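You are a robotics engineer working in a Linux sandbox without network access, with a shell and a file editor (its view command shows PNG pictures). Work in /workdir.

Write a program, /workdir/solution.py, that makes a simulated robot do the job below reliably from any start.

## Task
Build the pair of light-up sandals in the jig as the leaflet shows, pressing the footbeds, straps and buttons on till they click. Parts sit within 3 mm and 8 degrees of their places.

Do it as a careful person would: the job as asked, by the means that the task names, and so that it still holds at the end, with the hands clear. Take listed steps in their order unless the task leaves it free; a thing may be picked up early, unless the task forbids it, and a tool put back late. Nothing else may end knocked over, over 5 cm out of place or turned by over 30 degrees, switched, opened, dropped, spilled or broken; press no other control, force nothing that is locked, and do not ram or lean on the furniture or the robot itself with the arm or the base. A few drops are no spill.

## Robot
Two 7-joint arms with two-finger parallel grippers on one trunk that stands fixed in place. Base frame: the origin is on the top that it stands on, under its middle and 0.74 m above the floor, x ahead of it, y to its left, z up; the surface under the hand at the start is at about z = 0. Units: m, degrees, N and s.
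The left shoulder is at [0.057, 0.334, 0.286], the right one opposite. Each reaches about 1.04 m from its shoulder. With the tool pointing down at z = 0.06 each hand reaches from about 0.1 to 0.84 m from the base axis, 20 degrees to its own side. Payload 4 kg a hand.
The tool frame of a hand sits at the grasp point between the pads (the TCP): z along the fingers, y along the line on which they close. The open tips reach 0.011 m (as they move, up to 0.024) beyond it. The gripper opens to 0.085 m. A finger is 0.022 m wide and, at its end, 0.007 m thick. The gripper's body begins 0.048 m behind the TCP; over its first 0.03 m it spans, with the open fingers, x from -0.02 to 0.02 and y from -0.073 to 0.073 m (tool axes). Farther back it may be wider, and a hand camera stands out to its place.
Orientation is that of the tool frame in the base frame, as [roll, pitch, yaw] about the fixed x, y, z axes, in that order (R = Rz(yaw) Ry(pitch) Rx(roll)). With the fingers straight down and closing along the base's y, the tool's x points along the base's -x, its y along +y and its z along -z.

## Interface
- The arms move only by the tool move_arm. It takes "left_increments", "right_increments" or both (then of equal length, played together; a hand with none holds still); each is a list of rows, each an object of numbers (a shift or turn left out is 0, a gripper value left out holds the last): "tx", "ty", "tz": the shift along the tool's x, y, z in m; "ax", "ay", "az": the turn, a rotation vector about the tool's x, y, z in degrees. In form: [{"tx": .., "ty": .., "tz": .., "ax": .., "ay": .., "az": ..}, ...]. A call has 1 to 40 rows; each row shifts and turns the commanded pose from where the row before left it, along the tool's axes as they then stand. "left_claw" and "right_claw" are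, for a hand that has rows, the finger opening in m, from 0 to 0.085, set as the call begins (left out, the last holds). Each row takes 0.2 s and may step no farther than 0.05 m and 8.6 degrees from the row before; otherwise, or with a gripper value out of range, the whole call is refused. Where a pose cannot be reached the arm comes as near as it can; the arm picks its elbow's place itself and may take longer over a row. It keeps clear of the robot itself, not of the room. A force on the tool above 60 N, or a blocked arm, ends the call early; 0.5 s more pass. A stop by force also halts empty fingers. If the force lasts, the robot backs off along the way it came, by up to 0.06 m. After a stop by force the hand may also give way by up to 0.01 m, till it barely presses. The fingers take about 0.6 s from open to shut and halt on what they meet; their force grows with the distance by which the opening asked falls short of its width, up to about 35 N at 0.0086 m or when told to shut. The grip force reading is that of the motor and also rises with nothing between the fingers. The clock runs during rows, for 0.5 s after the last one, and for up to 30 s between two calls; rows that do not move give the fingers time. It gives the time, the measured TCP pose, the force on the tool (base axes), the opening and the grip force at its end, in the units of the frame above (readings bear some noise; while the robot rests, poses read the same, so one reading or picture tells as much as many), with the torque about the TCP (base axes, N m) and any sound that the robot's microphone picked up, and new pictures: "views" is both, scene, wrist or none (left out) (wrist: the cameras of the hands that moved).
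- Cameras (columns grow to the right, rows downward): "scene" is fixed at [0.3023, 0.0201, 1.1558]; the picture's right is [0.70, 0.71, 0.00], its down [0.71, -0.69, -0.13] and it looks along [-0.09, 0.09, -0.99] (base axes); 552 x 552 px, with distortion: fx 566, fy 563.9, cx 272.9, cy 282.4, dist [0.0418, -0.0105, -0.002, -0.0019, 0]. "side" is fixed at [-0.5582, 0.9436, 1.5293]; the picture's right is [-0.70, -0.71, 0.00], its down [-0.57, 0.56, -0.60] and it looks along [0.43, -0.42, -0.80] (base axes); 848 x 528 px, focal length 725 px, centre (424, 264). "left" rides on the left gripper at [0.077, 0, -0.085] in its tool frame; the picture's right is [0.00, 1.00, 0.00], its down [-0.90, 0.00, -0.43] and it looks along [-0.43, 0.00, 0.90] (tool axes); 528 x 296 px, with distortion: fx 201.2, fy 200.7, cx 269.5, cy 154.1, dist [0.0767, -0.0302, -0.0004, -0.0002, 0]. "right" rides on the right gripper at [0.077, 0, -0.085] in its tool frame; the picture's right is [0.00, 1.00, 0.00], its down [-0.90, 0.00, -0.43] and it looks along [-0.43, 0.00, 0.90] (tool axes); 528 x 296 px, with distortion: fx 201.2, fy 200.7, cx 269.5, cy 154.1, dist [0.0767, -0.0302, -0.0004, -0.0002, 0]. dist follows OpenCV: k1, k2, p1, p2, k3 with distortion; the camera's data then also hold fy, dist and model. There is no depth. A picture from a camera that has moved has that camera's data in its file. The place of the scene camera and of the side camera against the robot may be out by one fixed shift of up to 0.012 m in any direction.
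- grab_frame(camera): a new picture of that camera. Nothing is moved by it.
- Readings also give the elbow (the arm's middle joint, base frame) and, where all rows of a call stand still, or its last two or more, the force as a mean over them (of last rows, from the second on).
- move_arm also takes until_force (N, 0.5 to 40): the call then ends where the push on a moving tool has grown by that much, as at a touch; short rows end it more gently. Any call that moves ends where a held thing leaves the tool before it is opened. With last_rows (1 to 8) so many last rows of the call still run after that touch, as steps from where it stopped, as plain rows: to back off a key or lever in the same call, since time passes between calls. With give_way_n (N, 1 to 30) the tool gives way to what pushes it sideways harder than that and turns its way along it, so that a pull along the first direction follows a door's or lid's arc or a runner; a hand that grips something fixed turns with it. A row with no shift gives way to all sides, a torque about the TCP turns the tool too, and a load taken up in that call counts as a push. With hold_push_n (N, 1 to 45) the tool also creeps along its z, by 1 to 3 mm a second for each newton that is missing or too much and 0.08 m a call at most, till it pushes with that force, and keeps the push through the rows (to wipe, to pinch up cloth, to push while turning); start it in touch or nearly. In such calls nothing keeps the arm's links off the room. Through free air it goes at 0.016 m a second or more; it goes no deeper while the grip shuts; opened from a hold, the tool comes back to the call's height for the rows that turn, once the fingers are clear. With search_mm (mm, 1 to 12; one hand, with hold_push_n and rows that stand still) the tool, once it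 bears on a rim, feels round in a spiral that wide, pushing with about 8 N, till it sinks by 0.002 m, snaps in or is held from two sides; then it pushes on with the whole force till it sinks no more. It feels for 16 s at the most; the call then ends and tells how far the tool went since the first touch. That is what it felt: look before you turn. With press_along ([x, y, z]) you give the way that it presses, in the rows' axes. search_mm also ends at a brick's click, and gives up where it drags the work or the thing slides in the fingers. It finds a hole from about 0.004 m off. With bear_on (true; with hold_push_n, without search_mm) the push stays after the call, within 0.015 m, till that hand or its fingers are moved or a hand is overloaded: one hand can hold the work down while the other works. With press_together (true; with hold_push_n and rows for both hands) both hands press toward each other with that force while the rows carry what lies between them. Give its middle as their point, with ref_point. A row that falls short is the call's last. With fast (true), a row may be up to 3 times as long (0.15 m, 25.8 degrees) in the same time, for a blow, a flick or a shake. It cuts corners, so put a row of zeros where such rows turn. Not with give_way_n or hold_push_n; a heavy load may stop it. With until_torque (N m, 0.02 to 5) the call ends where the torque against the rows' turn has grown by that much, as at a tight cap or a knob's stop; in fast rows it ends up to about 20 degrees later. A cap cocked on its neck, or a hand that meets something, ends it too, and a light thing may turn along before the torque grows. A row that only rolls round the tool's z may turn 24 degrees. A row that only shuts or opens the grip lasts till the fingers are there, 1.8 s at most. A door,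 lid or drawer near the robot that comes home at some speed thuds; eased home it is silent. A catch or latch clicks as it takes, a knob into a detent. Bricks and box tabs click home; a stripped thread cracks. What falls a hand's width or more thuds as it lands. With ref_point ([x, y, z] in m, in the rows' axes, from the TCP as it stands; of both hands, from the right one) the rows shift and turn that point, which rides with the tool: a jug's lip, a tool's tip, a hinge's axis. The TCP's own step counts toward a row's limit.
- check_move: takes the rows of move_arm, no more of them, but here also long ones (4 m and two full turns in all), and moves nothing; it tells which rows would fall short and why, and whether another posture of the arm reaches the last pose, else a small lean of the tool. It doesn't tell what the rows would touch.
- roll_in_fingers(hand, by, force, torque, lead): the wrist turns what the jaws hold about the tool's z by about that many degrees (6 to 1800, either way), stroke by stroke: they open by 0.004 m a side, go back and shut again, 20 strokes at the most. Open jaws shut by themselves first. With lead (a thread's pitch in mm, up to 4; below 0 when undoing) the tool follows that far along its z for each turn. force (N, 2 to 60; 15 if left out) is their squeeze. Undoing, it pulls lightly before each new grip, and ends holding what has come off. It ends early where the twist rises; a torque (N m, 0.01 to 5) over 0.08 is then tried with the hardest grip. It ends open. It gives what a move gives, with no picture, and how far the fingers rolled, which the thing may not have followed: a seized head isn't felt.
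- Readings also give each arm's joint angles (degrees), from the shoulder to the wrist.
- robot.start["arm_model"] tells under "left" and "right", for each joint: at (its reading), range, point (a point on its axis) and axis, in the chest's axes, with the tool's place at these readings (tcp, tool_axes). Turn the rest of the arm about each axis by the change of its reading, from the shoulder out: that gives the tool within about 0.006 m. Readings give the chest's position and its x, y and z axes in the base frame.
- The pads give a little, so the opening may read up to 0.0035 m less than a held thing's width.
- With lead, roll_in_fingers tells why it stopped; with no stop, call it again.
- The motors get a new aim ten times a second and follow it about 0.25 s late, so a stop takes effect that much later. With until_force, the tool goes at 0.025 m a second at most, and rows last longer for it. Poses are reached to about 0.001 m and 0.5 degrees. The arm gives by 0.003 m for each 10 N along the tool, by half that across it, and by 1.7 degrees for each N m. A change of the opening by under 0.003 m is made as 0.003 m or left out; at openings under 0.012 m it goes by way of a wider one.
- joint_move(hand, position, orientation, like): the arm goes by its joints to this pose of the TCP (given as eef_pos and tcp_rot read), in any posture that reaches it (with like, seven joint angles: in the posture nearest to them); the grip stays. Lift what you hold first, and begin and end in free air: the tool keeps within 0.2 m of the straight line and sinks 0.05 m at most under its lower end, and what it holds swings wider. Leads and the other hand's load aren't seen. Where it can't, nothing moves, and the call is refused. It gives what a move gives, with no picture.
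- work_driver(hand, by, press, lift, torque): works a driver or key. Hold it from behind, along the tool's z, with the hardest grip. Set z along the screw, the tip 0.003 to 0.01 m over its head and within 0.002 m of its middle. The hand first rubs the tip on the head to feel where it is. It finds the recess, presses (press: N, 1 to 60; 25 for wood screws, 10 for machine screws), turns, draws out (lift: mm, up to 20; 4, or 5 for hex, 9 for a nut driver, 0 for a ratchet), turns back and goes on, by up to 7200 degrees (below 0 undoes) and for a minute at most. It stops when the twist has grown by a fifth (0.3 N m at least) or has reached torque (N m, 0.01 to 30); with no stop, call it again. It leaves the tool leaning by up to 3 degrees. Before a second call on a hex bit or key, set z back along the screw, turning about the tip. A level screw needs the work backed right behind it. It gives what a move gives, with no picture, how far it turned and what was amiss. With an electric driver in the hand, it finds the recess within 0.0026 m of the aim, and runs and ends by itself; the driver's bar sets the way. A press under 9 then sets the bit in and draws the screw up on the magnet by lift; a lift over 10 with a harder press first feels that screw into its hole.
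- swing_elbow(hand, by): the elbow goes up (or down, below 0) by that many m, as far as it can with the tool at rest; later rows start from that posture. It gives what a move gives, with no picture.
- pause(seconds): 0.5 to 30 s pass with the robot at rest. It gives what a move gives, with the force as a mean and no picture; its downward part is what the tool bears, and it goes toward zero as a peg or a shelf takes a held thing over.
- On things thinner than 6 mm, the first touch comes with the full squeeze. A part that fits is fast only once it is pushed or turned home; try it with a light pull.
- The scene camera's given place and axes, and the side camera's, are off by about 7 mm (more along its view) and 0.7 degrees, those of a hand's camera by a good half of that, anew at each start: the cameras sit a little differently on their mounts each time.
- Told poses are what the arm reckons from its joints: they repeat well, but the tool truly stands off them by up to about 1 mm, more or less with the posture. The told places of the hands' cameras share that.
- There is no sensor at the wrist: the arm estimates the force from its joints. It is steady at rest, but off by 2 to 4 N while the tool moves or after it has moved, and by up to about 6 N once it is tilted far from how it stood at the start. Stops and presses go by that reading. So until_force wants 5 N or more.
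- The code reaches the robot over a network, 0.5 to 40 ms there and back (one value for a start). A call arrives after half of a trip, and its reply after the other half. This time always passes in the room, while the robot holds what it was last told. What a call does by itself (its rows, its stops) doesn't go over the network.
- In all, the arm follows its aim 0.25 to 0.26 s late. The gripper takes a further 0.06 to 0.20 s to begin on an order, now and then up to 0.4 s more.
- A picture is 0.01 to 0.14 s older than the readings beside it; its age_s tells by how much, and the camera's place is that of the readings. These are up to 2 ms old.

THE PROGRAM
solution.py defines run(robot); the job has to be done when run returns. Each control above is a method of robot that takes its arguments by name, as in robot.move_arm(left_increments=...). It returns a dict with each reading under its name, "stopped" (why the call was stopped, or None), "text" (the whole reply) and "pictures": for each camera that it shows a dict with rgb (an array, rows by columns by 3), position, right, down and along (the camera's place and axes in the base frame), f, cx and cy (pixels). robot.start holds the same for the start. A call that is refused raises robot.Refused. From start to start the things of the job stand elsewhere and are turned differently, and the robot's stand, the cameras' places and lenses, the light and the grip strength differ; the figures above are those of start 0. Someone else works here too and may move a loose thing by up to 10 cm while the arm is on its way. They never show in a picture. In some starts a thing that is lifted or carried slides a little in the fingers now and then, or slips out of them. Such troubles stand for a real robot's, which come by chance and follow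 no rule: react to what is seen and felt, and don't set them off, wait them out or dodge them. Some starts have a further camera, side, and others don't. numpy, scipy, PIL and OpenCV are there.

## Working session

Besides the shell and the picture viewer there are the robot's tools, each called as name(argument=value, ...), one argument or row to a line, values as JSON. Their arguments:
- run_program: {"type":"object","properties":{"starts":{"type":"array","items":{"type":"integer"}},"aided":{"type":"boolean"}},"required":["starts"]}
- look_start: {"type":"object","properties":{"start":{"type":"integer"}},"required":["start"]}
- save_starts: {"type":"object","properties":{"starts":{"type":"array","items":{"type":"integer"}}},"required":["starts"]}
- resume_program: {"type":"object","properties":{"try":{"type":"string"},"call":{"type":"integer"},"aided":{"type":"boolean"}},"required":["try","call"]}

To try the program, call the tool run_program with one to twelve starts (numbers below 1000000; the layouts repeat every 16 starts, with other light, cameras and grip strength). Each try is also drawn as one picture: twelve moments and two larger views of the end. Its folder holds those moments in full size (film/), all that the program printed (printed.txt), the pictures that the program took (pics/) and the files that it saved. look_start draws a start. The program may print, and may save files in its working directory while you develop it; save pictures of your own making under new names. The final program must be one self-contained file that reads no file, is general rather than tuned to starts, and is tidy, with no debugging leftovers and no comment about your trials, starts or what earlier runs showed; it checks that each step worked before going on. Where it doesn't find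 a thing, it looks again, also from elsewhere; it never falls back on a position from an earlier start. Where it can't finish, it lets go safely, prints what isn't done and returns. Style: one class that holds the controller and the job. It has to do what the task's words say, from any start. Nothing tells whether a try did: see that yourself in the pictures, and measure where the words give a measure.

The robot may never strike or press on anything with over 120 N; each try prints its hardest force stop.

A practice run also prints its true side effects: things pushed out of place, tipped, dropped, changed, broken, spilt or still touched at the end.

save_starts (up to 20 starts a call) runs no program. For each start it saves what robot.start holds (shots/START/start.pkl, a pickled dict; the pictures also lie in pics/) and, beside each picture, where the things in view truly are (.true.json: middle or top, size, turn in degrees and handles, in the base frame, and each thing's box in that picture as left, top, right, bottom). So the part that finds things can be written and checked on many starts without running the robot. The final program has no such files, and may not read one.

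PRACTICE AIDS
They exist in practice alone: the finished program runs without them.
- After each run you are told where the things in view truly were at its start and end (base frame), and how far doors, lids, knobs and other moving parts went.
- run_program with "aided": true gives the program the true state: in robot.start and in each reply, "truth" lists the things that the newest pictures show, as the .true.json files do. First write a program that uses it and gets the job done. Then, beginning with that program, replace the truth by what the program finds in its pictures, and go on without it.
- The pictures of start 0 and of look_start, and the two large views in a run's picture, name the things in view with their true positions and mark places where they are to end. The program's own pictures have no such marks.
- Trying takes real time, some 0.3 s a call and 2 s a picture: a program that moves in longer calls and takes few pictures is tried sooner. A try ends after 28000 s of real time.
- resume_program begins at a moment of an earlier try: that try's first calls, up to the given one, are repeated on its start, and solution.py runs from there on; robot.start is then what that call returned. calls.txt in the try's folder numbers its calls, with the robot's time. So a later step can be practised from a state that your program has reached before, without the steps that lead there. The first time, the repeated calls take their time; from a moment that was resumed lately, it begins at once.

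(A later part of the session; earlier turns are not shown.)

```bash
cd /workdir && cat src/1_head.py src/2_class.py
```

```text
"""Builds the pair of light-up sandals in the jig, in the order of the leaflet.

Poses are 4x4 matrices in metres; the parts' models are written in millimetres. The jig's and the
parts' frames have x to the wearer's right, y toward the toes and z up from their underside.
"""
import itertools
import math

import cv2
import numpy as np
from scipy.interpolate import CubicSpline
from scipy.spatial import cKDTree
from scipy.spatial.transform import Rotation

SIDES = ("left", "right")
X, Y, Z = np.eye(3)
STEPS = ("{} outsole", "light module", "arch shank", "ball cushion", "{} footbed", "toe strap", "instep strap",
         "heel strap", "round button", "flower button")
OPEN = 0.085
STIFFNESS = 2500.0  # N/m along the tool
PAD_STIFFNESS = 25000.0
TRAVEL_FLOOR = 0.105  # above everything on the bench and in the jig
LIFT = 0.11
MARGIN = 0.003  # between each open finger and the part
CAMERA = np.array([[0.0, -0.9028, -0.43, 0.0768], [1.0, 0.0, 0.0, 0.0], [0.0, -0.43, 0.9028, -0.0845], [0, 0, 0, 1]])

# Hue and half its range in degrees, least saturation.
PAINTS = {"red": (2, 9, 0.5), "orange": (17, 14, 0.55), "yellow": (46, 11, 0.5), "green": (124, 22, 0.35),
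          "teal": (181, 16, 0.45), "blue": (232, 26, 0.3), "pink": (339, 14, 0.3)}
LABELS = ["none", "dark", "light", "hidden", *PAINTS]
HIDDEN = LABELS.index("hidden")
TINTS = np.float32([0 * Z, Z, 0 * Z, 0 * Z] + [(math.cos(math.radians(hue)), math.sin(math.radians(hue)), 0)
                                               for hue, _, _ in PAINTS.values()])
# The range of hues and the least saturation by which parts are first noticed, and the score that they must reach.
FAMILIES = {"brown": (23, 40, 0.33, 0.55), "warm": (205, 27, 0.27, 0.38), "yellow": (38, 70, 0.35, 0.4),
            "green": (95, 155, 0.2, 0.3), "teal": (165, 200, 0.35, 0.5), "dark": (0, 0, 0, 0.62)}

SOLE = np.array([
    (3.0, -87.7), (15.2, -83.9), (25.2, -75.1), (30.5, -63.1), (31.3, -50.3), (31.0, -38.1), (30.6, -26.1),
    (31.8, -12.6), (32.3, 0.2), (33.9, 12.1), (38.3, 25.8), (38.9, 39.0), (39.0, 51.2), (35.9, 63.3), (28.2, 73.7),
    (18.0, 81.0), (6.3, 85.6), (-6.0, 87.6), (-18.5, 87.4), (-29.9, 81.8), (-36.7, 70.2), (-39.1, 56.7), (-39.2, 44.2),
    (-39.0, 30.7), (-36.9, 20.0), (-32.9, 7.3), (-32.4, -8.0), (-29.8, -20.1), (-27.7, -30.7), (-30.8, -41.9),
    (-31.4, -54.1), (-29.7, -66.9), (-21.7, -79.1), (-9.8, -86.3), (3.0, -87.7)])
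NEST_X = {"left": -53.36, "right": 53.36}
NEST_FLOOR, JIG_TOP, JIG_HALF = 10.6, 15.0, (113.0, 108.0)
SOLE_TOP, BED_FLOOR = 17.9, 14.0
LEAFLET_TILT = 60


# ---------------------------------------------------------------- geometry

def turn(axis, degrees):
    return Rotation.from_rotvec(np.multiply.outer(np.radians(degrees), axis)).as_matrix()


def frame(place=(0, 0, 0), rot=None, yaw=0.0):
    pose = np.eye(4)
    pose[:3, :3], pose[:3, 3] = turn(Z, yaw) if rot is None else rot, place
    return pose


def nudge(delta):
    return frame(delta[:3], Rotation.from_rotvec(delta[3:]).as_matrix())


def twist(pose):
    return np.r_[pose[:3, 3], Rotation.from_matrix(pose[:3, :3]).as_rotvec()]


def inv(pose):
    return np.linalg.inv(pose)


def raised(pose, by):
    return frame(by * Z) @ pose


def carry(pose, points):
    return points @ pose[:3, :3].T + pose[:3, 3]


def twins(kind, pose):
    """All the poses in which a part of this kind lies as it does in the given one."""
    return [pose @ frame(yaw=yaw) for yaw in range(0, 360, kind["period"])]


def heading(pose):
    return math.degrees(math.atan2(pose[1, 0], pose[0, 0]))


def down(yaw, lean=0.0):
    """Tool pointing down with its camera looking along yaw; leaning forward lifts the camera."""
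    return turn(Z, yaw) @ np.diag([-1.0, 1.0, -1.0]) @ turn(Y, lean)


def wrap(degrees, period=360.0):
    return (degrees + period / 2) % period - period / 2


def length(v):
    return np.linalg.norm(v, axis=-1)


def unit(v):
    return v / np.maximum(length(v), 1e-12)[..., None]


def segment_distance(points, a, b):
    t = np.clip(((points - a) * np.subtract(b, a)).sum(-1) / (np.subtract(b, a) ** 2).sum(-1), 0, 1)
    return length(points - a - t[..., None] * np.subtract(b, a))


def best_of(results):
    return max(results, key=lambda result: result[0])


def middle_of(image):
    moments = cv2.moments(image)
    return np.array([moments["m10"], moments["m01"]]) / moments["m00"]


def tip_reach(opening):
    """How far the finger tips stand beyond the TCP at this opening."""
    return np.sqrt(0.0575 ** 2 - (opening / 2 - 0.0055) ** 2) - 0.0333


# ---------------------------------------------------------------- models

def circle(radius, count=24):
    angle = np.arange(count) * 2 * np.pi / count
    return np.c_[np.cos(angle), np.sin(angle)] * np.reshape(radius, (-1, 1))


def oblong(width, depth, corner=0.0):
    """Counter-clockwise outline of a rectangle with round corners."""
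    angle = np.radians(np.add.outer([0, 90, 180, 270], [0, 30, 60, 90] if corner else [45]).ravel())
    signs = np.repeat([[1, 1], [-1, 1], [-1, -1], [1, -1]], len(angle) // 4, axis=0)
    return signs * (np.array([width, depth]) / 2 - corner) + corner * np.c_[np.cos(angle), np.sin(angle)]


def grown(outline, by):
    sides = unit(np.roll(outline, -1, 0) - outline)
    along = unit(sides + np.roll(sides, 1, 0))
    return outline + by * np.c_[along[:, 1], -along[:, 0]] / (along * sides).sum(1, keepdims=True)


def level(outline, z):
    return np.c_[outline, np.full(len(outline), z)]


def skin(rings, labels):
    """Faces between successive counter-clockwise rings; labels is broadcast over (ring, corner)."""
    rings = np.array(rings)
    turned = np.roll(rings, -1, axis=1)
    quads = np.stack([rings[:-1], turned[:-1], turned[1:], rings[1:]], 2)
    codes = np.vectorize(LABELS.index)(np.broadcast_to(labels, quads.shape[:2]))
    return quads.reshape(-1, 4, 3), codes.ravel()


def prism(outline, low, high, label, bevel=0.0, spine=None):
    """Upright prism; its ends are fanned out from the spine, by default from the middle."""
    spine = np.tile(outline.mean(0), (len(outline), 1)) if spine is None else spine
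    rings = [level(spine, low), level(outline, low), level(outline, high - bevel)]
    rings += [level(grown(outline, -bevel), high)] if bevel else []
    return skin(rings + [level(spine, high)], label)


def shape(solids, rims=()):
    """A model: solids with labelled faces, and rims that have the darker side on their left."""
    quads, labels = (np.concatenate(column) for column in zip(*solids))
    keys = [tuple(corner) for corner in np.round(quads.reshape(-1, 3) * 1000).astype(int)]
    ends = [keys[i - i % 4 + (i + 1) % 4] for i in range(len(keys))]
    owner = {pair: i // 4 for i, pair in enumerate(zip(keys, ends))}
    twins = np.array([owner.get(pair, i // 4) for i, pair in enumerate(zip(ends, keys))]).reshape(-1, 4)
    lines = np.concatenate([np.stack([rim, np.roll(rim, -1, 0)], 1) for rim in rims] + [np.zeros((0, 2, 3))])
    edges = np.concatenate([np.stack([quads, np.roll(quads, -1, 1)], 2).reshape(-1, 2, 3), lines])
    dots = (edges[:, :1] + np.linspace(0, 1, 12)[:, None] * np.diff(edges, axis=1)).reshape(-1, 3)
    dots = dots[np.unique(np.round(dots / 2.5), axis=0, return_index=True)[1]]
    return dict(quads=quads / 1000, labels=labels, twins=twins, rims=lines / 1000, dots=dots / 1000)


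def squashed(model, grip, share):
    """The model as it looks in this grip when the fingers have squeezed it to a share of its width."""
    squeeze = inv(grip) @ np.diag([1, share, 1, 1]) @ grip
    return dict(model, **{key: carry(squeeze, model[key]) for key in ("quads", "rims", "dots")})


def sole_outline(side, by=0.0):
    points = CubicSpline(np.arange(len(SOLE)), SOLE, bc_type="periodic")(np.arange(0, len(SOLE) - 1, 0.5))
    points = grown(points, by)
    return points if side == "right" else points[::-1] * [-1, 1]


def sole_spine(outline):
    return np.c_[np.zeros(len(outline)), outline[:, 1].clip(-55, 50)]


def jig_shape():
    solids = []
    for side, x in NEST_X.items():
        rim = sole_outline(side, 0.64)
        rings = [level(grown(rim, 8), JIG_TOP), level(rim, JIG_TOP), level(rim, NEST_FLOOR),
                 level(sole_spine(rim), NEST_FLOOR)]
        solids.append(skin(np.array(rings) + [x, 0, 0], [["dark"], ["dark"], ["light"]]))
    plate = np.stack(np.meshgrid(np.linspace(-1, 1, 60), np.linspace(-1, 1, 60)), -1).reshape(-1, 2)
    plate = level(plate[abs(plate).max(1) > 0.9] * JIG_HALF, JIG_TOP)
    lugs = [level(circle(11) + [x, -95], 10) for x in (-124, 124)]
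    return dict(shape(solids), dots=np.vstack([plate, *lugs]) / 1000,
                plate=shape([prism(oblong(*np.multiply(JIG_HALF, 2), 6), 0, JIG_TOP, "dark")]))


def outsole_shape(side, filled=0):
    """The outsole's rims; the first `filled` of the light's, shank's and cushion's pockets are left out."""
    pockets = [oblong(21.4, 28.4, 3) + [0, -56.6], oblong(13.3, 39.4, 3) + [0, -11.1], circle(17.77, 32) + [0, 41.5]]
    slots = [oblong(13.6, 4.6) + [0, -83.2]]
    for x, y, span in ((34.14, 39.4, 17.6), (27.1, -3.0, 17.6), (26.7, -53.6, 13.6)):
        slots += [oblong(4.6, span) + [sign * x, y] for sign in (-1, 1)]
    rims = [level(pocket, BED_FLOOR) for pocket in pockets[filled:]] + [level(slot, SOLE_TOP) for slot in slots]
    outline = sole_outline(side)
    return shape([prism(outline, 0, BED_FLOOR - 0.5, "hidden", spine=sole_spine(outline))],
                 rims + [level(outline[::-1], SOLE_TOP)])


def footbed_shape(side):
    outline = sole_outline(side, -9.45)
    return shape([prism(outline, 0, 9.65, "teal", 0.8, sole_spine(outline))])


def bow(half_span, foot, knee, crown, power):
    """Points and outward normals of an arch on two straight legs, from its right foot to its left."""
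    angle = np.linspace(0, np.pi, 19)
    x, rise = np.sign(np.cos(angle)) * abs(np.cos(angle)) ** power, abs(np.sin(angle)) ** power
    points = np.vstack([[half_span, foot], np.c_[half_span * x, knee + (crown - knee) * rise], [-half_span, foot]])
    along = unit(np.gradient(points, axis=0))
    along[:2], along[-2:] = (0, 1), (0, -1)
    return points, np.c_[along[:, 1], -along[:, 0]]


def band(path, outward, wide, widths, bead, body, trim):
    """A strap along a path, with a piping of radius `bead` on both edges."""
    angle = np.radians([-40, 0, 45, 90, 135, 180, 220])
    rings = []
    for point, out, width in zip(path, outward, widths):
        half = np.c_[bead * np.cos(angle), width / 2 - bead + bead * np.sin(angle)]
        half[[0, -1], 0] = 1.62, -1.62
        section = np.vstack([half, -half])
        rings.append(point + section[:, :1] * out + section[:, 1:] * wide)
    return skin([np.tile(path[0], (14, 1)), *rings, np.tile(path[-1], (14, 1))], ([trim] * 6 + [body]) * 2)


def arch_shape(half_span, crown, boss, stud, body, trim):
    points, outward = bow(half_span, 10.2, 17.2, crown, 0.85)
    widths = 19.2 + 4.7 * (points[:, 1] - 10.2) / (crown - 10.2)
    return shape([band(np.insert(points, 1, 0, 1), np.insert(outward, 1, 0, 1), Y, widths, 1.9, body, trim),
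                  prism(circle(7.5, 16), crown, boss, body), prism(circle(3.05, 16), boss, stud, "light", 1.0),
                  *(prism(oblong(3.2, 15.9) + [x, 0], 0, 10.2, body) for x in (-half_span, half_span))])


def heel_shape():
    points, outward = bow(26.72, -18.8, -10.1, 17.0, 1.0)
    legs = [oblong(3.2, 12.1) + [x, 12.75] for x in (-26.72, 26.72)] + [oblong(12.1, 3.2) + [0, -17]]
    return shape([band(level(-points, 37.6), level(outward, 0), Z, np.full(len(points), 20.2), 1.1, "orange", "blue"),
                  *(prism(leg, 0, 29.5, "orange") for leg in legs)])


def light_shape():
    marks = [circle(6.5), oblong(9, 3.4) + [0, 10.1], oblong(9, 3.4) - [0, 10.1]]
    return shape([prism(oblong(20, 27, 3.1), 0, 8.55, "green", 0.7), prism(circle(6.5), 8.55, 8.7, "light")],
                 [level(mark[::-1], 8.7) for mark in marks])


def flower_shape():
    angle = np.radians(wrap(np.arange(48) * 7.5, 60))
    petals = circle(6.35 * np.cos(angle) + np.sqrt(4.66 ** 2 - (6.35 * np.sin(angle)) ** 2), 48)
    return shape([prism(petals, 5.3, 9.5, "yellow"), prism(circle(7.5), 0, 5.3, "yellow"),
                  prism(circle(3.5), 9.5, 10, "light")])


def leaflet_print():
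    """How dark the leaflet's print is, against its mean, in squares of 5 mm from its lower left corner."""
    sheet = np.zeros((60, 84), np.float32)
    for row, column in itertools.product(range(3), range(4)):
        ink = 1.6 if (row, column) in ((2, 0), (0, 2), (0, 3)) else 1
        cv2.ellipse(sheet, (11 + 21 * column, round(7.6 + 17.6 * row)), (8, 5), 0, 0, 360, ink, -1)
    sheet[2:15, 67:81], sheet[54:58, 2:62] = 1.6, 0.6
    return sheet - sheet.mean()


def finger_shape(opening):
    """The two pads in the tool's frame, with the links behind them."""
    half, tip = 500 * opening + 0.35, 1000 * tip_reach(opening) - 0.9
    solids = []
    for sign in (-1, 1):
        inner, outer = sorted([sign * half, sign * (half + 7.7)])
        quads, labels = prism(oblong(21.9, 37, 4.7) + [0, tip - 18.5], inner, outer, "dark")
        solids += [(quads[..., [0, 2, 1]] * [1, -1, 1], labels),
                   prism(oblong(28, 40) + [0, sign * (half + 20)], -70, tip - 33, "hidden"),
                   prism(oblong(18, 14) + [0, sign * (half + 12)], -40, tip - 14, "hidden")]
    return shape(solids)


def part_kinds():
    """What the program knows of each kind of part, by name.

    seat: its (y, z) on the outsole. entry, inside: how far above its seat it first meets the sandal, and is surely
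    past the rim. period: the turn after which it looks the same. grips: (x, y, z) of the finger tips, width, and
    whether they close along its x; the first is for fitting it, the others for fetching it. force: how hard it is
    pushed home in the grip. top: for a part that clicks, (y, z) and opening of the finger tips to press on it."""
    def kind(model, family, seat, heights, period, grips, force=0, **more):
        return dict(more, model=model, family=family, seat=np.array([0, *seat]) / 1000, entry=heights[0] / 1000,
                    inside=heights[1] / 1000, period=period, force=force,
                    grips=[(np.array(grip[:3]) / 1000, grip[3] / 1000, grip[4]) for grip in grips],
                    hull=cv2.convexHull(np.float32(model["dots"][:, :2])))

    def slab(outline, height, paint, bevel):
        return shape([prism(outline, 0, height, paint, bevel)])

    kinds = {
        "light module": kind(light_shape(), "green", (-56.6, 5), (9, 6), 180,
                             [(0, 0, 4, 20, True), (0, 0, 2, 20, True), (0, 0, 2, 27, False)]),
        "arch shank": kind(slab(oblong(12, 38, 2.7), 8.6, "dark", 1.4), "dark", (-11.1, 5), (9, 6), 180,
                           [(0, 0, 4, 12, True), (0, 0, 2, 12, True), (0, 0, 2, 38, False)]),
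        "ball cushion": kind(slab(circle(17, 32), 8.6, "pink", 1.3), "warm", (41.5, 5), (9, 6), 30,
                             [(0, 0, 4, 34, True), (0, 0, 2, 34, True)]),
        "toe strap": kind(arch_shape(34.15, 41.9, 44.3, 48.6, "orange", "blue"), "warm", (39.4, 7.9), (10, 3), 180,
                          [(0, 0, 31, 23.8, False), (0, 0, 31, 23.8, False), (0, 0, 10, 71.5, True)],
                          26, top=(0, 48.6, 0)),
        "instep strap": kind(arch_shape(27.15, 52.8, 55.4, 59.5, "blue", "orange"), "warm", (-3, 7.9), (10, 3), 180,
                             [(0, 0, 42, 23.8, False), (0, 0, 42, 23.8, False), (0, 0, 12, 57.5, True)],
                             26, top=(0, 59.5, 0)),
        "heel strap": kind(heel_shape(), "warm", (-66.3, 7.9), (10, 3), 360,
                           [(0, 10, 28, 56.7, True), (0, 10, 24, 56.7, True), (0, -16, 30, 5.5, False)],
                           26, top=(4, 47.7, 45)),
        "round button": kind(slab(circle(7.8), 10.4, "red", 0.6), "warm", (-3, 63.3), (4.1, 1.1), 30,
                             [(0, 0, 3, 15.6, True), (0, 0, 2, 15.6, True)], 26, top=(0, 10.4, 0), stud="instep strap"),
        "flower button": kind(flower_shape(), "yellow", (39.4, 52.2), (4.3, 1.3), 60,
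                              [(0, 0, 3, 20.3, False), (0, 0, 2, 20.3, False)], 26, top=(0, 10, 0), stud="toe strap")}
    for side in SIDES:
        kinds[side + " outsole"] = kind(
            outsole_shape(side), "brown", (0, 0), (JIG_TOP - NEST_FLOOR, 1.4), 360,
            [(0, -3, 8, 65.5, True), (0, -3, 4, 65.5, True), (19.5, -11, 9, 25.5, True), (-19.5, -11, 9, 25.5, True)], 4)
        kinds[side + " footbed"] = kind(
            footbed_shape(side), "teal", (0, BED_FLOOR), (SOLE_TOP - BED_FLOOR, 0.9), 360,
            [(0, -5, 4.8, 47, True), (0, -5, 2, 47, True), (0, 40, 2, 59, True), (0, -50, 2, 44, True)],
            26, top=(-5, 9.65, 0))
    return {name: dict(kind, name=name) for name, kind in kinds.items()}


class Cobbler:
    def __init__(self, robot):
        self.robot = robot
        self.reading = robot.start
        self.random = np.random.default_rng(0)
        self.held = None
        self.straddle = OPEN
        self.clicked = False
        self.active = None
        self.arms = {hand: self.read_arm(hand) for hand in SIDES}
        self.aim = {hand: self.tool(hand) for hand in SIDES}
        self.resting = {hand: self.balls(hand, self.joints(hand)[None], OPEN) for hand in SIDES}
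        self.mount = {hand: inv(self.aim[hand]) @ self.told_camera(robot.start["pictures"][hand]) for hand in SIDES}
        self.kinds = part_kinds()
        self.jig_model = jig_shape()
        self.jig = None
        self.leaflet = None
        self.loose = []
        self.sandals = {side: {} for side in SIDES}
        self.cells = np.array([(x, y, 0) for x in np.arange(-0.6, 0.61, 0.03) for y in np.arange(-0.33, 0.31, 0.03)])
        self.unseen = np.where((abs(self.cells[:, 0]) < 0.58) & (abs(self.cells[:, 1]) < 0.26), 1.0, 0.1)
        self.last_place = None
        self.shunned = []
```

```bash
cd /workdir && cat src/3_motion.py src/4_vision.py
```

```text
    # ------------------------------------------------------------ kinematics

    def read_arm(self, hand):
        model = self.robot.start["arm_model"][hand]
        chest = np.array(self.robot.start["chest position"])
        arm = dict(at=np.radians(model["at"]), range=np.radians(model["range"]), point=model["point"] + chest,
                   axis=unit(np.array(model["axis"])), tool=frame(model["tcp"] + chest, self.tool(hand)[:3, :3]))
        arm["range"][2] = -1.4, 1.4  # beyond this the shoulder passes its singular posture
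        joints, axes, tool = (v[0] for v in self.chain(arm, np.zeros((1, 7))))
        return dict(arm, upright=tool[:3, :3], sign=np.sign([axes[i, 2 - i % 2] for i in range(7)]),
                    shoulder=np.array([*joints[0, :2], joints[1, 2]]),
                    links=np.diff([*joints[[1, 3, 5], 2], tool[2, 3]]))

    @staticmethod
    def chain(arm, q):
        """Places and axes of the joints, and the tool's pose, for many postures."""
        moved, points, axes = np.tile(np.eye(4), (len(q), 1, 1)), [], []
        for i, (point, axis) in enumerate(zip(arm["point"], arm["axis"])):
            points.append(moved[:, :3, :3] @ point + moved[:, :3, 3])
            axes.append(moved[:, :3, :3] @ axis)
            moved[:, :3, :3] = moved[:, :3, :3] @ turn(axis, np.degrees(q[:, i] - arm["at"][i]))
            moved[:, :3, 3] = points[-1] - moved[:, :3, :3] @ point
        return np.stack(points, 1), np.stack(axes, 1), moved @ arm["tool"]

    def postures(self, hand, tools, swivel, branch):
        """Joint angles for many tool poses, each with its elbow swivel and shoulder branch, and which exist."""
        def zyz(m, sign):
            return (np.arctan2(sign * m[:, 1, 2], sign * m[:, 0, 2]), sign * np.arccos(np.clip(m[:, 2, 2], -1, 1)),
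                    np.arctan2(sign * m[:, 2, 1], -sign * m[:, 2, 0]))

        arm = self.arms[hand]
        upper, fore, wrist = arm["links"]
        span = tools[:, :3, 3] - wrist * tools[:, :3, 2] - arm["shoulder"]
        for _ in range(3):
            out, far = unit(span), np.clip(length(span), 0.15, upper + fore - 0.004)[:, None]
            ahead = (upper ** 2 - fore ** 2 + far ** 2) / (2 * far)
            above = unit(Z - out[:, 2:] * out)
            side = np.cos(swivel)[:, None] * above + np.sin(swivel)[:, None] * np.cross(out, above)
            first = (ahead * out + np.sqrt(upper ** 2 - ahead ** 2) * side) / upper
            second = (far * out - upper * first) / fore
            hinge = unit(np.cross(first, second))
            frames = [np.stack([np.cross(hinge, link), hinge, link], 2) for link in (first, second)]
            hand_turn = frames[1].transpose(0, 2, 1) @ tools[:, :3, :3] @ arm["upright"].T
            q = arm["sign"] * np.stack([*zyz(frames[0], branch), np.arccos(np.clip((first * second).sum(1), -1, 1)),
                                        *zyz(hand_turn, 1)], 1)
            miss = (tools - self.chain(arm, q)[2])[:, :3, 3]
            span = span + miss
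        return q, length(miss) < 0.003

    @staticmethod
    def nimbleness(q):
        """Roughly how many radians these postures are from one in which the arm loses a direction of motion."""
        shoulder, wrist = np.sin(q[..., 1]), np.sin(q[..., 5])
        return np.minimum.reduce([np.hypot(shoulder, 0.4 * np.cos(q[..., 2])), np.hypot(shoulder, wrist),
                                  np.hypot(wrist, 0.4 * np.cos(q[..., 4]))])

    # ------------------------------------------------------------ clearance

    def balls(self, hand, q, opening):
        """The arm as balls: 6 on the upper arm, 5 on the forearm, then the hand with its camera and load."""
        joints, _, tools = self.chain(self.arms[hand], q)
        share = np.linspace(0, 1, 6)[:, None]
        upper = joints[:, 1:2] * (1 - share) + joints[:, 3:4] * share
        fore = joints[:, 3:4] * (1 - share[1:]) + joints[:, 5:6] * share[1:]
        body = [(0, side * y, z, r) for side in (-1, 1) for y, z, r in ((0.012, -0.045, 0.017), (0.002, -0.011, 0.011))]
        body += [(0, 0, -0.25, 0.042), (0, 0, -0.2, 0.044), (0, 0, -0.15, 0.044), (0, 0, -0.1, 0.04),
                 (0.082, 0, -0.096, 0.022), (0.055, 0, -0.115, 0.02), (-0.04, 0, -0.125, 0.028)]
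        for side in (-1, 1):
            body += [(0.05, side * 0.022, -0.165, 0.028), (0, side * 0.05, -0.062, 0.024)]
        if self.held and self.held["hand"] == hand:
            dots = self.held["kind"]["model"]["dots"]
            body += [(*dot, 0.002) for dot in carry(self.held["grip"], dots[::len(dots) // 16 + 1])]
        body, opening = np.array(body), np.reshape(opening, (-1, 1, 1))
        centres = np.tile(body[:, :3], (len(q), 1, 1))
        centres[:, :4] += np.sign(body[:4, :3]) * Y * opening / 2 + Z * tip_reach(opening)
        centres = centres @ tools[:, :3, :3].transpose(0, 2, 1) + tools[:, None, :3, 3]
        radii = np.r_[0.06, 0.05, 0.047, 0.047, 0.05, 0.062, 0.046, 0.044, 0.04, 0.04, 0.052, body[:, 3]]
        return np.concatenate([upper, fore, centres], 1), radii

    def room_gap(self, points, columns=SIDES):
        """Distance from the walls, the leaflet, the boxes behind it, the camera pole and the arms' columns."""
        across, ahead, z = np.moveaxis(carry(inv(self.jig), points), -1, 0)
        along, behind, _ = np.moveaxis(carry(inv(self.leaflet), points), -1, 0)
        before = carry(frame(rot=turn(X, -LEAFLET_TILT)), np.stack([along, behind, z], -1))[..., 2]
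        leaflet = np.maximum.reduce([before - 0.008, abs(along) - 0.222, z - 0.275])
        gaps = [0.615 - across, 0.48 - ahead, leaflet, np.maximum(0.31 - ahead, z - 0.13),
                segment_distance(points, -0.05 * Z, 0.04 * Z) - 0.05,
                segment_distance(points, (-0.06, 0, 0.09), (0.05, 0, 0.09)) - 0.033,
                segment_distance(points, (0.016, 0, 0.1), (-0.2, 0, 0.9)) - 0.022]
        shoulders = [self.arms[hand]["shoulder"] for hand in columns]
        return np.minimum.reduce(gaps + [segment_distance(points, top * [1, 1, 0], top) - 0.048 for top in shoulders])

    def clearance(self, hand, q, opening, floor):
        """Least distance of each posture from the room, a level floor, itself and the other arm at rest."""
        centres, radii = self.balls(hand, q, opening)
        other = self.other(hand)
        gaps = np.c_[self.room_gap(centres[:, :9], [other]), self.room_gap(centres[:, 9:])]
        others, other_radii = self.resting[other]
        gaps = np.minimum.reduce([gaps, centres[..., 2] - floor,
                                  (length(centres[:, :, None] - others[0]) - other_radii).min(2)])
        own = length(centres[:, 10:, None] - centres[:, None, :3]) - radii[:3]
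        gaps[:, 10:] = np.minimum(gaps[:, 10:], own.min(2))
        return (gaps - radii)[:, 1:].min(1)

    def rank(self, hand, paths, opening, floor=-0.05):
        """For each path of tool poses: its cost, infinite if the arm can't follow it, and the posture to begin in."""
        paths, opening = np.array(paths), np.broadcast_to(opening, len(paths))
        swivels = np.radians([0, -12, 12, -26, 26, -42, 42, -60, 60])
        index, swivel, branch = (v.ravel() for v in np.meshgrid(np.arange(len(paths)), swivels, [1, -1]))
        cost, first, limits = 1.5 * swivel ** 2, None, self.arms[hand]["range"]
        costs, starts = np.full(len(paths), np.inf), np.zeros((len(paths), 7))
        for step in range(paths.shape[1]):
            q, keep = self.postures(hand, paths[index, step], swivel, branch)
            first = q if first is None else first
            slack = np.degrees(np.minimum(q - limits[:, 0], limits[:, 1] - q))
            keep &= (slack.min(1) > 2) & (slack[:, ::2].min(1) > 8) & (abs(q - first).max(1) < 1.2)
            keep &= self.nimbleness(q) > 0.14
            gap = np.zeros(len(q))
            if keep.any():
                gap[keep] = self.clearance(hand, q[keep], opening[index[keep]], floor)
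            keep &= gap > 0.006
            if not keep.any():
                return costs, starts
            cost = cost + 0.5 * (np.exp(-gap.clip(0) / 0.015) + np.exp(-slack.min(1).clip(0) / 5)
                                 + 3 * np.exp(-self.nimbleness(q) / 0.12))
            index, swivel, branch, first, cost = (v[keep] for v in (index, swivel, branch, first, cost))
        cost = cost + 0.05 * abs(first - self.joints(hand)).sum(1)
        order = np.argsort(-cost)
        costs[index[order]], starts[index[order]] = cost[order], first[order]
        return costs, starts

    def route(self, hand, goal, direct):
        """Postures that lead to the goal by straight joint moves through free air, or None."""
        arm, start, opening = self.arms[hand], self.joints(hand), self.opening(hand)
        ends = self.clearance(hand, np.array([start, goal]), opening, TRAVEL_FLOOR - 0.02)

        def free(a, b):
            q = np.linspace(a, b, int(abs(b - a).max() / 0.05) + 3)
            places, need = self.chain(arm, q)[2][:, :3, 3], np.full(len(q), 0.02)
            if (segment_distance(places, places[0], places[-1] + 1e-6).max() > 0.16
                    or places[:, 2].min() < places[[0, -1], 2].min() - 0.035
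                    or self.nimbleness(q).min() < min(0.22, self.nimbleness(q[[0, -1]]).min() - 0.01)):
                return False
            for end, gap in zip((start, goal), ends):
                need = np.minimum(need, gap - 0.004 + 0.02 * abs(q - end)[:, :6].max(1))
            return (self.clearance(hand, q, opening, TRAVEL_FLOOR - 0.02) >= need).all()

        if direct and free(start, goal):
            return [goal]
        spread = np.array([0.5, 0.35, 0.4, 0.35, 0.3, 0.3, 0.6])
        heads, tails = [], []
        for attempt in range(800):
            via = start + self.random.uniform() * (goal - start)
            via = np.clip(via + self.random.normal(0, spread) * min(0.15 + attempt / 100, 1.5),
                          arm["range"][:, 0] + 0.1, arm["range"][:, 1] - 0.1)
            if (self.nimbleness(via) < 0.25 or self.chain(arm, via[None])[2][0, 2, 2] > -0.5
                    or self.clearance(hand, via[None], opening, TRAVEL_FLOOR)[0] < 0.02):
                continue
            head, tail = free(start, via), free(via, goal)
            if head and tail:
                return [via, goal]
            if attempt > 40 and (head or tail):
                for far in (tails if head else heads)[-6:]:
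                    if free(via, far):
                        return [via, far, goal] if head else [far, via, goal]
                (heads if head else tails).append(via)
        return None

    # ------------------------------------------------------------ moving

    @staticmethod
    def other(hand):
        return SIDES[1 - SIDES.index(hand)]

    def tool(self, hand):
        rot = Rotation.from_euler("xyz", self.reading[hand + "_tcp_rot"], degrees=True).as_matrix()
        return frame(self.reading[hand + "_eef_pos"], rot)

    def joints(self, hand):
        return np.radians(self.reading[hand + "_joint angles"])

    def opening(self, hand):
        return min(max(self.reading[hand + "_gripper_width"], 0.0), OPEN)

    def note(self, *words):
        print(f"[{self.reading['time']:.0f} s]", *words)

    def arrive(self, hand, pose):
        """Take in the end of a move to this pose; gives the reason if it was stopped, raises if the load is gone."""
        self.aim[hand] = self.tool(hand) if self.reading["stopped"] else pose
        self.clicked |= any(sound in str(self.reading.get("heard")) for sound in ("snap", "click"))
        if self.held:
            self.feel_load()
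        return self.reading["stopped"]

    def travel(self, hand, tool, posture):
        """Go through free air to a tool pose in the given posture; tells whether the arm got there."""
        if self.active not in (None, hand):
            self.park(self.active)
        self.active = hand
        for attempt in range(3):
            way = self.route(hand, posture, direct=attempt == 0)
            if way is None:
                break
            try:
                for q, pose in zip(way, [*self.chain(self.arms[hand], np.array(way))[2][:-1], tool]):
                    self.reading = self.robot.joint_move(
                        hand=hand, position=pose[:3, 3].tolist(), like=np.degrees(q).tolist(),
                        orientation=Rotation.from_matrix(pose[:3, :3]).as_euler("xyz", degrees=True).tolist())
                    if self.arrive(hand, pose):
                        raise RuntimeError("the arm was stopped on its way: " + self.reading["stopped"])
                return True
            except self.robot.Refused:
                continue
        return False

    def reach(self, hands, paths, extra=0.0, floor=-0.05, openings=None):
        """Travel to the start of the cheapest path that one of the hands can follow; gives hand and path or None."""
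        options = []
        for hand, more in zip(hands, np.broadcast_to(extra, (len(hands), len(paths)))):
            costs, starts = self.rank(hand, paths, self.opening(hand) if openings is None else openings, floor)
            costs = costs + more + 0.4 * (hand != self.active)
            options += [(costs[i], hand, i, starts[i]) for i in np.flatnonzero(np.isfinite(costs))]
        for _, hand, index, posture in sorted(options, key=lambda option: option[0])[:6]:
            if openings is not None and self.clearance(hand, posture[None], self.opening(hand), floor)[0] < 0.01:
                self.move(hand, claw=min(openings[index], self.opening(hand)), rest=3)
            if self.travel(hand, paths[index][0], posture):
                return hand, index
        return None

    def park(self, hand):
        """Hold the hand high in front of its own column, out of the other arm's way."""
        outward = 1 if hand == "left" else 0
        base = self.arms[hand]["shoulder"] * [1, 1, 0]
        spots = [[frame(base + turn(Z, bearing) @ [0.27, 0, height], down(bearing))]
                 for height in (0.6, 0.45) for bearing in (25 * outward, 0, -20, 20)]
        self.reach([hand], spots, extra=np.arange(len(spots)))
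        self.resting[hand] = self.balls(hand, self.joints(hand)[None], OPEN)
        self.active = None

    def play(self, hand, poses, claw=None, **how):
        """Take the commanded pose through these poses, one row each; gives the reason if the call was stopped."""
        rows = []
        for last, pose in zip([self.aim[hand], *poses], poses):
            step = twist(inv(last) @ pose)
            rows.append(dict(zip(("tx", "ty", "tz", "ax", "ay", "az"), [*step[:3], *np.degrees(step[3:])])))
        how[hand + "_increments"] = [{key: float(value) for key, value in row.items()} for row in rows]
        if claw is not None:
            how[hand + "_claw"] = float(np.clip(claw, 0, OPEN))
        self.reading = self.robot.move_arm(**how)
        return self.arrive(hand, poses[-1])

    def move(self, hand, goal=None, step=0.02, rest=0, **how):
        """Take the commanded pose to the goal along a straight line, then stand still for `rest` rows."""
        start = self.aim[hand]
        way = np.zeros(6) if goal is None else twist(inv(start) @ goal)
        count = min(math.ceil(max(length(way[:3]) / step, length(way[3:]) / 0.1, 1)), 40 - rest)
        poses = [start @ nudge(way * (k + 1) / count) for k in range(count)]
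        return self.play(hand, poses + poses[-1:] * rest, **how)

    def lag(self, hand):
        """How far the tool is held up above its commanded pose."""
        return (self.tool(hand) - self.aim[hand])[2, 3]

    def sink(self, hand, goal):
        """Go down to the goal in small steps, steering by the readings; tells whether nothing held the tool up."""
        height = (self.aim[hand] - goal)[2, 3]
        count = max(round(height / 0.0016), 1)
        for _ in range(count):
            miss = twist(inv(self.tool(hand)) @ goal) * [1, 1, 0, 0, 0, 1]
            self.move(hand, raised(self.aim[hand] @ nudge(0.6 * miss.clip(-0.005, 0.005)), -height / count))
            if self.lag(hand) > 0.0019:
                return False
        return True

    # ------------------------------------------------------------ pictures

    @staticmethod
    def told_camera(picture):
        axes = np.array([picture[key] for key in ("right", "down", "along")], float).T
        return frame(picture["position"], Rotation.from_matrix(axes).as_matrix())

    def as_view(self, name, picture):
        rgb = picture["rgb"].astype(np.float32)
        flat = rgb[:int(len(rgb) * 0.6):3, ::3].reshape(-1, 3)
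        grey = flat[(np.ptp(flat, axis=1) < 0.25 * flat.max(1)) & (flat.min(1) > 50) & (flat.max(1) < 235)]
        cast = np.median(grey / grey.mean(1, keepdims=True), axis=0) if len(grey) > 500 else np.ones(3)
        view = dict(name=name, rgb=(rgb / cast).astype(np.float32), hiders=[], camera=self.told_camera(picture),
                    focal=np.array([picture["f"], picture.get("fy", picture["f"])]),
                    centre=np.array([picture["cx"], picture["cy"]]), dist=np.array(picture.get("dist", [0.0] * 5)))
        if name in SIDES:
            tool = self.tool(name)
            view.update(tool=tool, camera=tool @ self.mount[name], hiders=[(finger_shape(self.opening(name)), tool)])
            if self.held and self.held["hand"] == name:
                view["hiders"].append((self.held["model"], tool @ self.held["grip"]))
        return view

    def look(self, camera):
        return self.as_view(camera, self.robot.grab_frame(camera=camera)["pictures"][camera])

    @staticmethod
    def pixels(view, points):
        """Picture coordinates of points given in the camera's frame."""
        x, y = np.moveaxis(points[..., :2] / np.maximum(points[..., 2:], 1e-3), -1, 0)
        k1, k2, p1, p2, _ = view["dist"]
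        r2 = np.minimum(x * x + y * y, 2.5)
        gain = 1 + k1 * r2 + k2 * r2 ** 2
        u = x * gain + 2 * p1 * x * y + p2 * (r2 + 2 * x * x)
        v = y * gain + p1 * (r2 + 2 * y * y) + 2 * p2 * x * y
        return np.stack([u, v], -1) * view["focal"] + view["centre"]

    def project(self, view, points):
        return self.pixels(view, carry(inv(view["camera"]), points))

    def on_level(self, view, spot, z):
        """The point at height z that this spot of the picture shows."""
        ray = np.array([0.0, 0.0, 1.0])
        for _ in range(8):
            ray[:2] += (spot - self.pixels(view, ray)) / view["focal"]
        ray, eye = view["camera"][:3, :3] @ ray, view["camera"][:3, 3]
        return eye + ray * (z - eye[2]) / min(ray[2], -0.05)

    @staticmethod
    def likeness(rgb, paint):
        """From 0 to 1: how well each colour fits the paint."""
        hue, span, least = PAINTS[paint]
        hsv = cv2.cvtColor(rgb.reshape(-1, 1, 3), cv2.COLOR_RGB2HSV).reshape(rgb.shape)
        saturation = hsv[..., 1] * hsv[..., 2] / (hsv[..., 2] + 15)
        return (np.clip(0.5 + (span - abs(wrap(hsv[..., 0] - hue))) / 6, 0, 1)
                * np.clip(0.5 + (saturation - least) / 0.25, 0, 1))

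    @staticmethod
    def facing(quads):
        normal = np.cross(quads[:, 2] - quads[:, 0], quads[:, 3] - quads[:, 1])
        return (normal * quads.mean(1)).sum(1) < -1e-14

    def draw(self, view, things, window=None, zoom=1):
        """Label picture of (model, pose) pairs; window is (left, top, width, height)."""
        left, top, width, height = window or (0, 0, *view["rgb"].shape[1::-1])
        canvas = np.zeros((height * zoom, width * zoom), np.uint8)
        quads = np.concatenate([carry(inv(view["camera"]) @ pose, model["quads"]) for model, pose in things])
        labels = np.concatenate([model["labels"] for model, _ in things])
        shown = np.flatnonzero(self.facing(quads) & (quads[..., 2].min(1) > 0.005))
        corners = (self.pixels(view, quads).clip(-3000, 3000) - [left - 0.5, top - 0.5]) * zoom - 0.5
        corners = np.round(corners * 16).astype(np.int32)
        for i in shown[np.argsort(-length(quads[shown].mean(1)))]:
            cv2.fillConvexPoly(canvas, corners[i], int(labels[i]), shift=4)
        return canvas

    # ------------------------------------------------------------ fitting models to edges

    @staticmethod
    def first_hit(quads, labels, rays):
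        """Label and depth of the nearest face along each ray; all in the camera's frame, rays at unit depth."""
        corners = np.concatenate([quads[:, [0, 1, 2]], quads[:, [0, 2, 3]]])
        solid = abs(np.linalg.det(corners)) > 1e-13
        if not solid.any():
            return np.zeros(len(rays), int), np.full(len(rays), np.inf)
        inverse = inv(corners[solid]).astype(np.float32)
        a, b, c = (rays.astype(np.float32) @ inverse[:, :, k].T for k in range(3))
        nearness = (a + b + c) * ((a >= 0) & (b >= 0) & (c >= 0))
        nearest, most = nearness.argmax(1), nearness.max(1)
        return np.where(most > 0, np.tile(labels, 2)[solid][nearest], 0), 1 / np.maximum(most, 1e-6)

    def outline(self, view, model, pose, others):
        """Points on the edges that the model shows, their directions, and the labels on their two sides.

        The poses of the model and of the others, which may hide it, are in the camera's frame."""
        quads, labels = carry(pose, model["quads"]), model["labels"]
        front = self.facing(quads)
        drawn = (front & (labels != HIDDEN))[:, None] & (~front[model["twins"]]
                                                         | (labels[model["twins"]] < labels[:, None]))
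        lines = np.stack([model["quads"], np.roll(model["quads"], -1, 1)], 2)[drawn]
        lines, solid_count = np.concatenate([lines, model["rims"]]), len(lines)
        ends = carry(pose, lines)
        spans = length(np.diff(self.pixels(view, ends), axis=1)[:, 0]) * (ends[..., 2].min(1) > 0.02)
        marks = np.r_[0, np.cumsum(np.minimum(spans, 400))]
        stations = np.arange(0.7, marks[-1], max(1.5, marks[-1] / 450))
        which = np.searchsorted(marks, stations) - 1
        share = ((stations - marks[which]) / np.diff(marks)[which])[:, None]
        points = lines[which, 0] * (1 - share) + lines[which, 1] * share
        along = unit(lines[which, 1] - lines[which, 0])
        seen, ahead = carry(pose, points), carry(pose, points + 1e-4 * along)
        rays = seen / seen[:, 2:]
        across = np.cross(unit(ahead / ahead[:, 2:] - rays), Z) / view["focal"][0]
        quads, labels = [quads[front]], [labels[front]]
        for other, other_pose in others:
            faces = carry(other_pose, other["quads"])
            quads.append(faces[self.facing(faces)])
            labels.append(np.full(len(quads[-1]), HIDDEN))
        probes = np.concatenate([rays + k * across for k in (0.03, -0.03, 1.6, -1.6)])
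        hit, depth = (v.reshape(4, -1) for v in self.first_hit(np.concatenate(quads), np.concatenate(labels), probes))
        is_rim, covered = which >= solid_count, depth < seen[:, 2] - 0.0007
        keep = ~covered[:2].any(0) & ~(covered & (hit == HIDDEN)).any(0)
        hit[hit == HIDDEN] = 0
        keep &= np.where(is_rim, ~covered.any(0), (hit[0] != hit[1]) & (hit[0] == hit[2]) & (hit[1] == hit[3]))
        at = self.pixels(view, seen)
        keep &= ((at > 3) & (at < np.array(view["rgb"].shape[1::-1]) - 4)).all(1)
        sides = np.where(is_rim, [[LABELS.index("dark")], [0]], hit[:2]).T
        return points[keep], along[keep], sides[keep]

    def match(self, view, model, pose, others, radius):
        """Find the model's edges in the picture, at most radius pixels from where this pose puts them."""
        points, along, sides = self.outline(view, model, pose, others)
        at = self.pixels(view, carry(pose, points))
        tangent = unit(self.pixels(view, carry(pose, points + 1e-4 * along)) - at)
        normal = np.c_[-tangent[:, 1], tangent[:, 0]]
        if not len(points):
            return points, at, normal, 0
        steps = np.arange(-radius - 2, radius + 2.1, 0.5)
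        spots = (at[:, None] + steps[:, None] * normal[:, None]).astype(np.float32)
        profile = sum(cv2.remap(view["rgb"], spots + np.float32(k * tangent[:, None]), None, cv2.INTER_CUBIC,
                                borderMode=cv2.BORDER_REPLICATE) for k in (-0.7, 0, 0.7)).clip(0) / 3
        grey = profile.mean(2)
        shade, tint = np.log(grey + 12), profile - grey[..., None]
        sharpness, chroma = abs(grey[:, 2:] - grey[:, :-2]), length(tint[:, 2:] - tint[:, :-2])
        strength = np.zeros_like(grey[:, 4:-4])
        for code in set(sides.ravel()) - {0}:
            for side, sign in ((0, 1), (1, -1)):
                rows = sides[:, side] == code
                if LABELS[code] not in PAINTS:
                    rows &= sides.max(1) < HIDDEN
                    rise = shade[rows, 5:-3] - shade[rows, 3:-5]
                    strength[rows] = rise * sign * (5 if LABELS[code] == "dark" else -5)
                elif rows.any():
                    fit = self.likeness(profile[rows], LABELS[code])
                    step = np.clip(sign * (fit[:, 1:-7] - fit[:, 7:-1]), 0, 1)
                    strength[rows] = np.maximum(strength[rows], step * chroma[rows, 3:-3] / 25)
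                    sharpness[rows] = chroma[rows]
        peaks = np.where(sharpness[:, 3:-3] >= np.maximum(sharpness[:, 2:-4], sharpness[:, 4:-2]), strength, 0)
        best = (np.sqrt(peaks.clip(0)) * np.exp(-0.5 * (steps[4:-4] / radius) ** 2)).argmax(1)
        rows = np.arange(len(best))
        before, peak, after = (sharpness[rows, best + k] for k in (2, 3, 4))
        offset = steps[best + 4] + 0.25 * (after - before) / np.maximum(2 * peak - before - after, 1e-6)
        found = peaks[rows, best] > 0.25
        return points[found], (at + offset[:, None] * normal)[found], normal[found], len(points)

    def adjust(self, scene, sigma, radii):
        """Parameters at which the scene's edges meet those in the pictures, and the share of its edges that do.

        scene(parameters) lists (view, camera, model, pose, others); sigma is how far each parameter may stray."""
        delta = np.zeros(len(sigma))
        for radius in radii:
            matches = [self.match(view, model, inv(camera) @ pose, [(m, inv(camera) @ p) for m, p in others], radius)
                       for view, camera, model, pose, others in scene(delta)]
            count = sum(len(points) for points, *_ in matches)
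            if count < 6:
                return delta, 0.0

            def misses(d):
                return np.concatenate([
                    ((self.pixels(view, carry(inv(camera) @ pose, points)) - at) * normal).sum(1)
                    for (view, camera, _, pose, _), (points, at, normal, _) in zip(scene(d), matches)])

            now, change = misses(delta), np.zeros(len(sigma))
            slopes = np.stack([(misses(delta + 1e-5 * axis) - now) / 1e-5 for axis in np.eye(len(sigma))], 1)
            for scale in (0.6, 0.4, 0.25, 0.18, 0.18, 0.18):
                weight = 500 * len(matches) / max(count, 40) / (1 + ((now + slopes @ change) / (scale * radius)) ** 2)
                change = -np.linalg.solve((slopes.T * weight) @ slopes + np.diag(sigma ** -2),
                                          (slopes.T * weight) @ now + delta / sigma ** 2)
            delta = delta + change
        return delta, (abs(misses(delta)) < 0.7).sum() / sum(expected for *_, expected in matches)

    def fit(self, view, model, pose, spread, radii=(5, 3, 2), pivot=None, others=()):
        """Pose at which the model meets the picture, and how well it does.

        spread is how far it may shift (mm) and turn (degrees), along and about the axes of the pivot."""
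        pivot = frame(pose[:3, 3]) if pivot is None else pivot
        rest, others = inv(pivot) @ pose, [*others, *(hider for hider in view["hiders"] if hider[0] is not model)]
        sigma = np.r_[np.array(spread[:3]) / 1000, np.radians(spread[3:])] + 1e-7
        delta, quality = self.adjust(lambda d: [(view, view["camera"], model, pivot @ nudge(d) @ rest, others)],
                                     sigma, radii)
        return pivot @ nudge(delta) @ rest, quality
```

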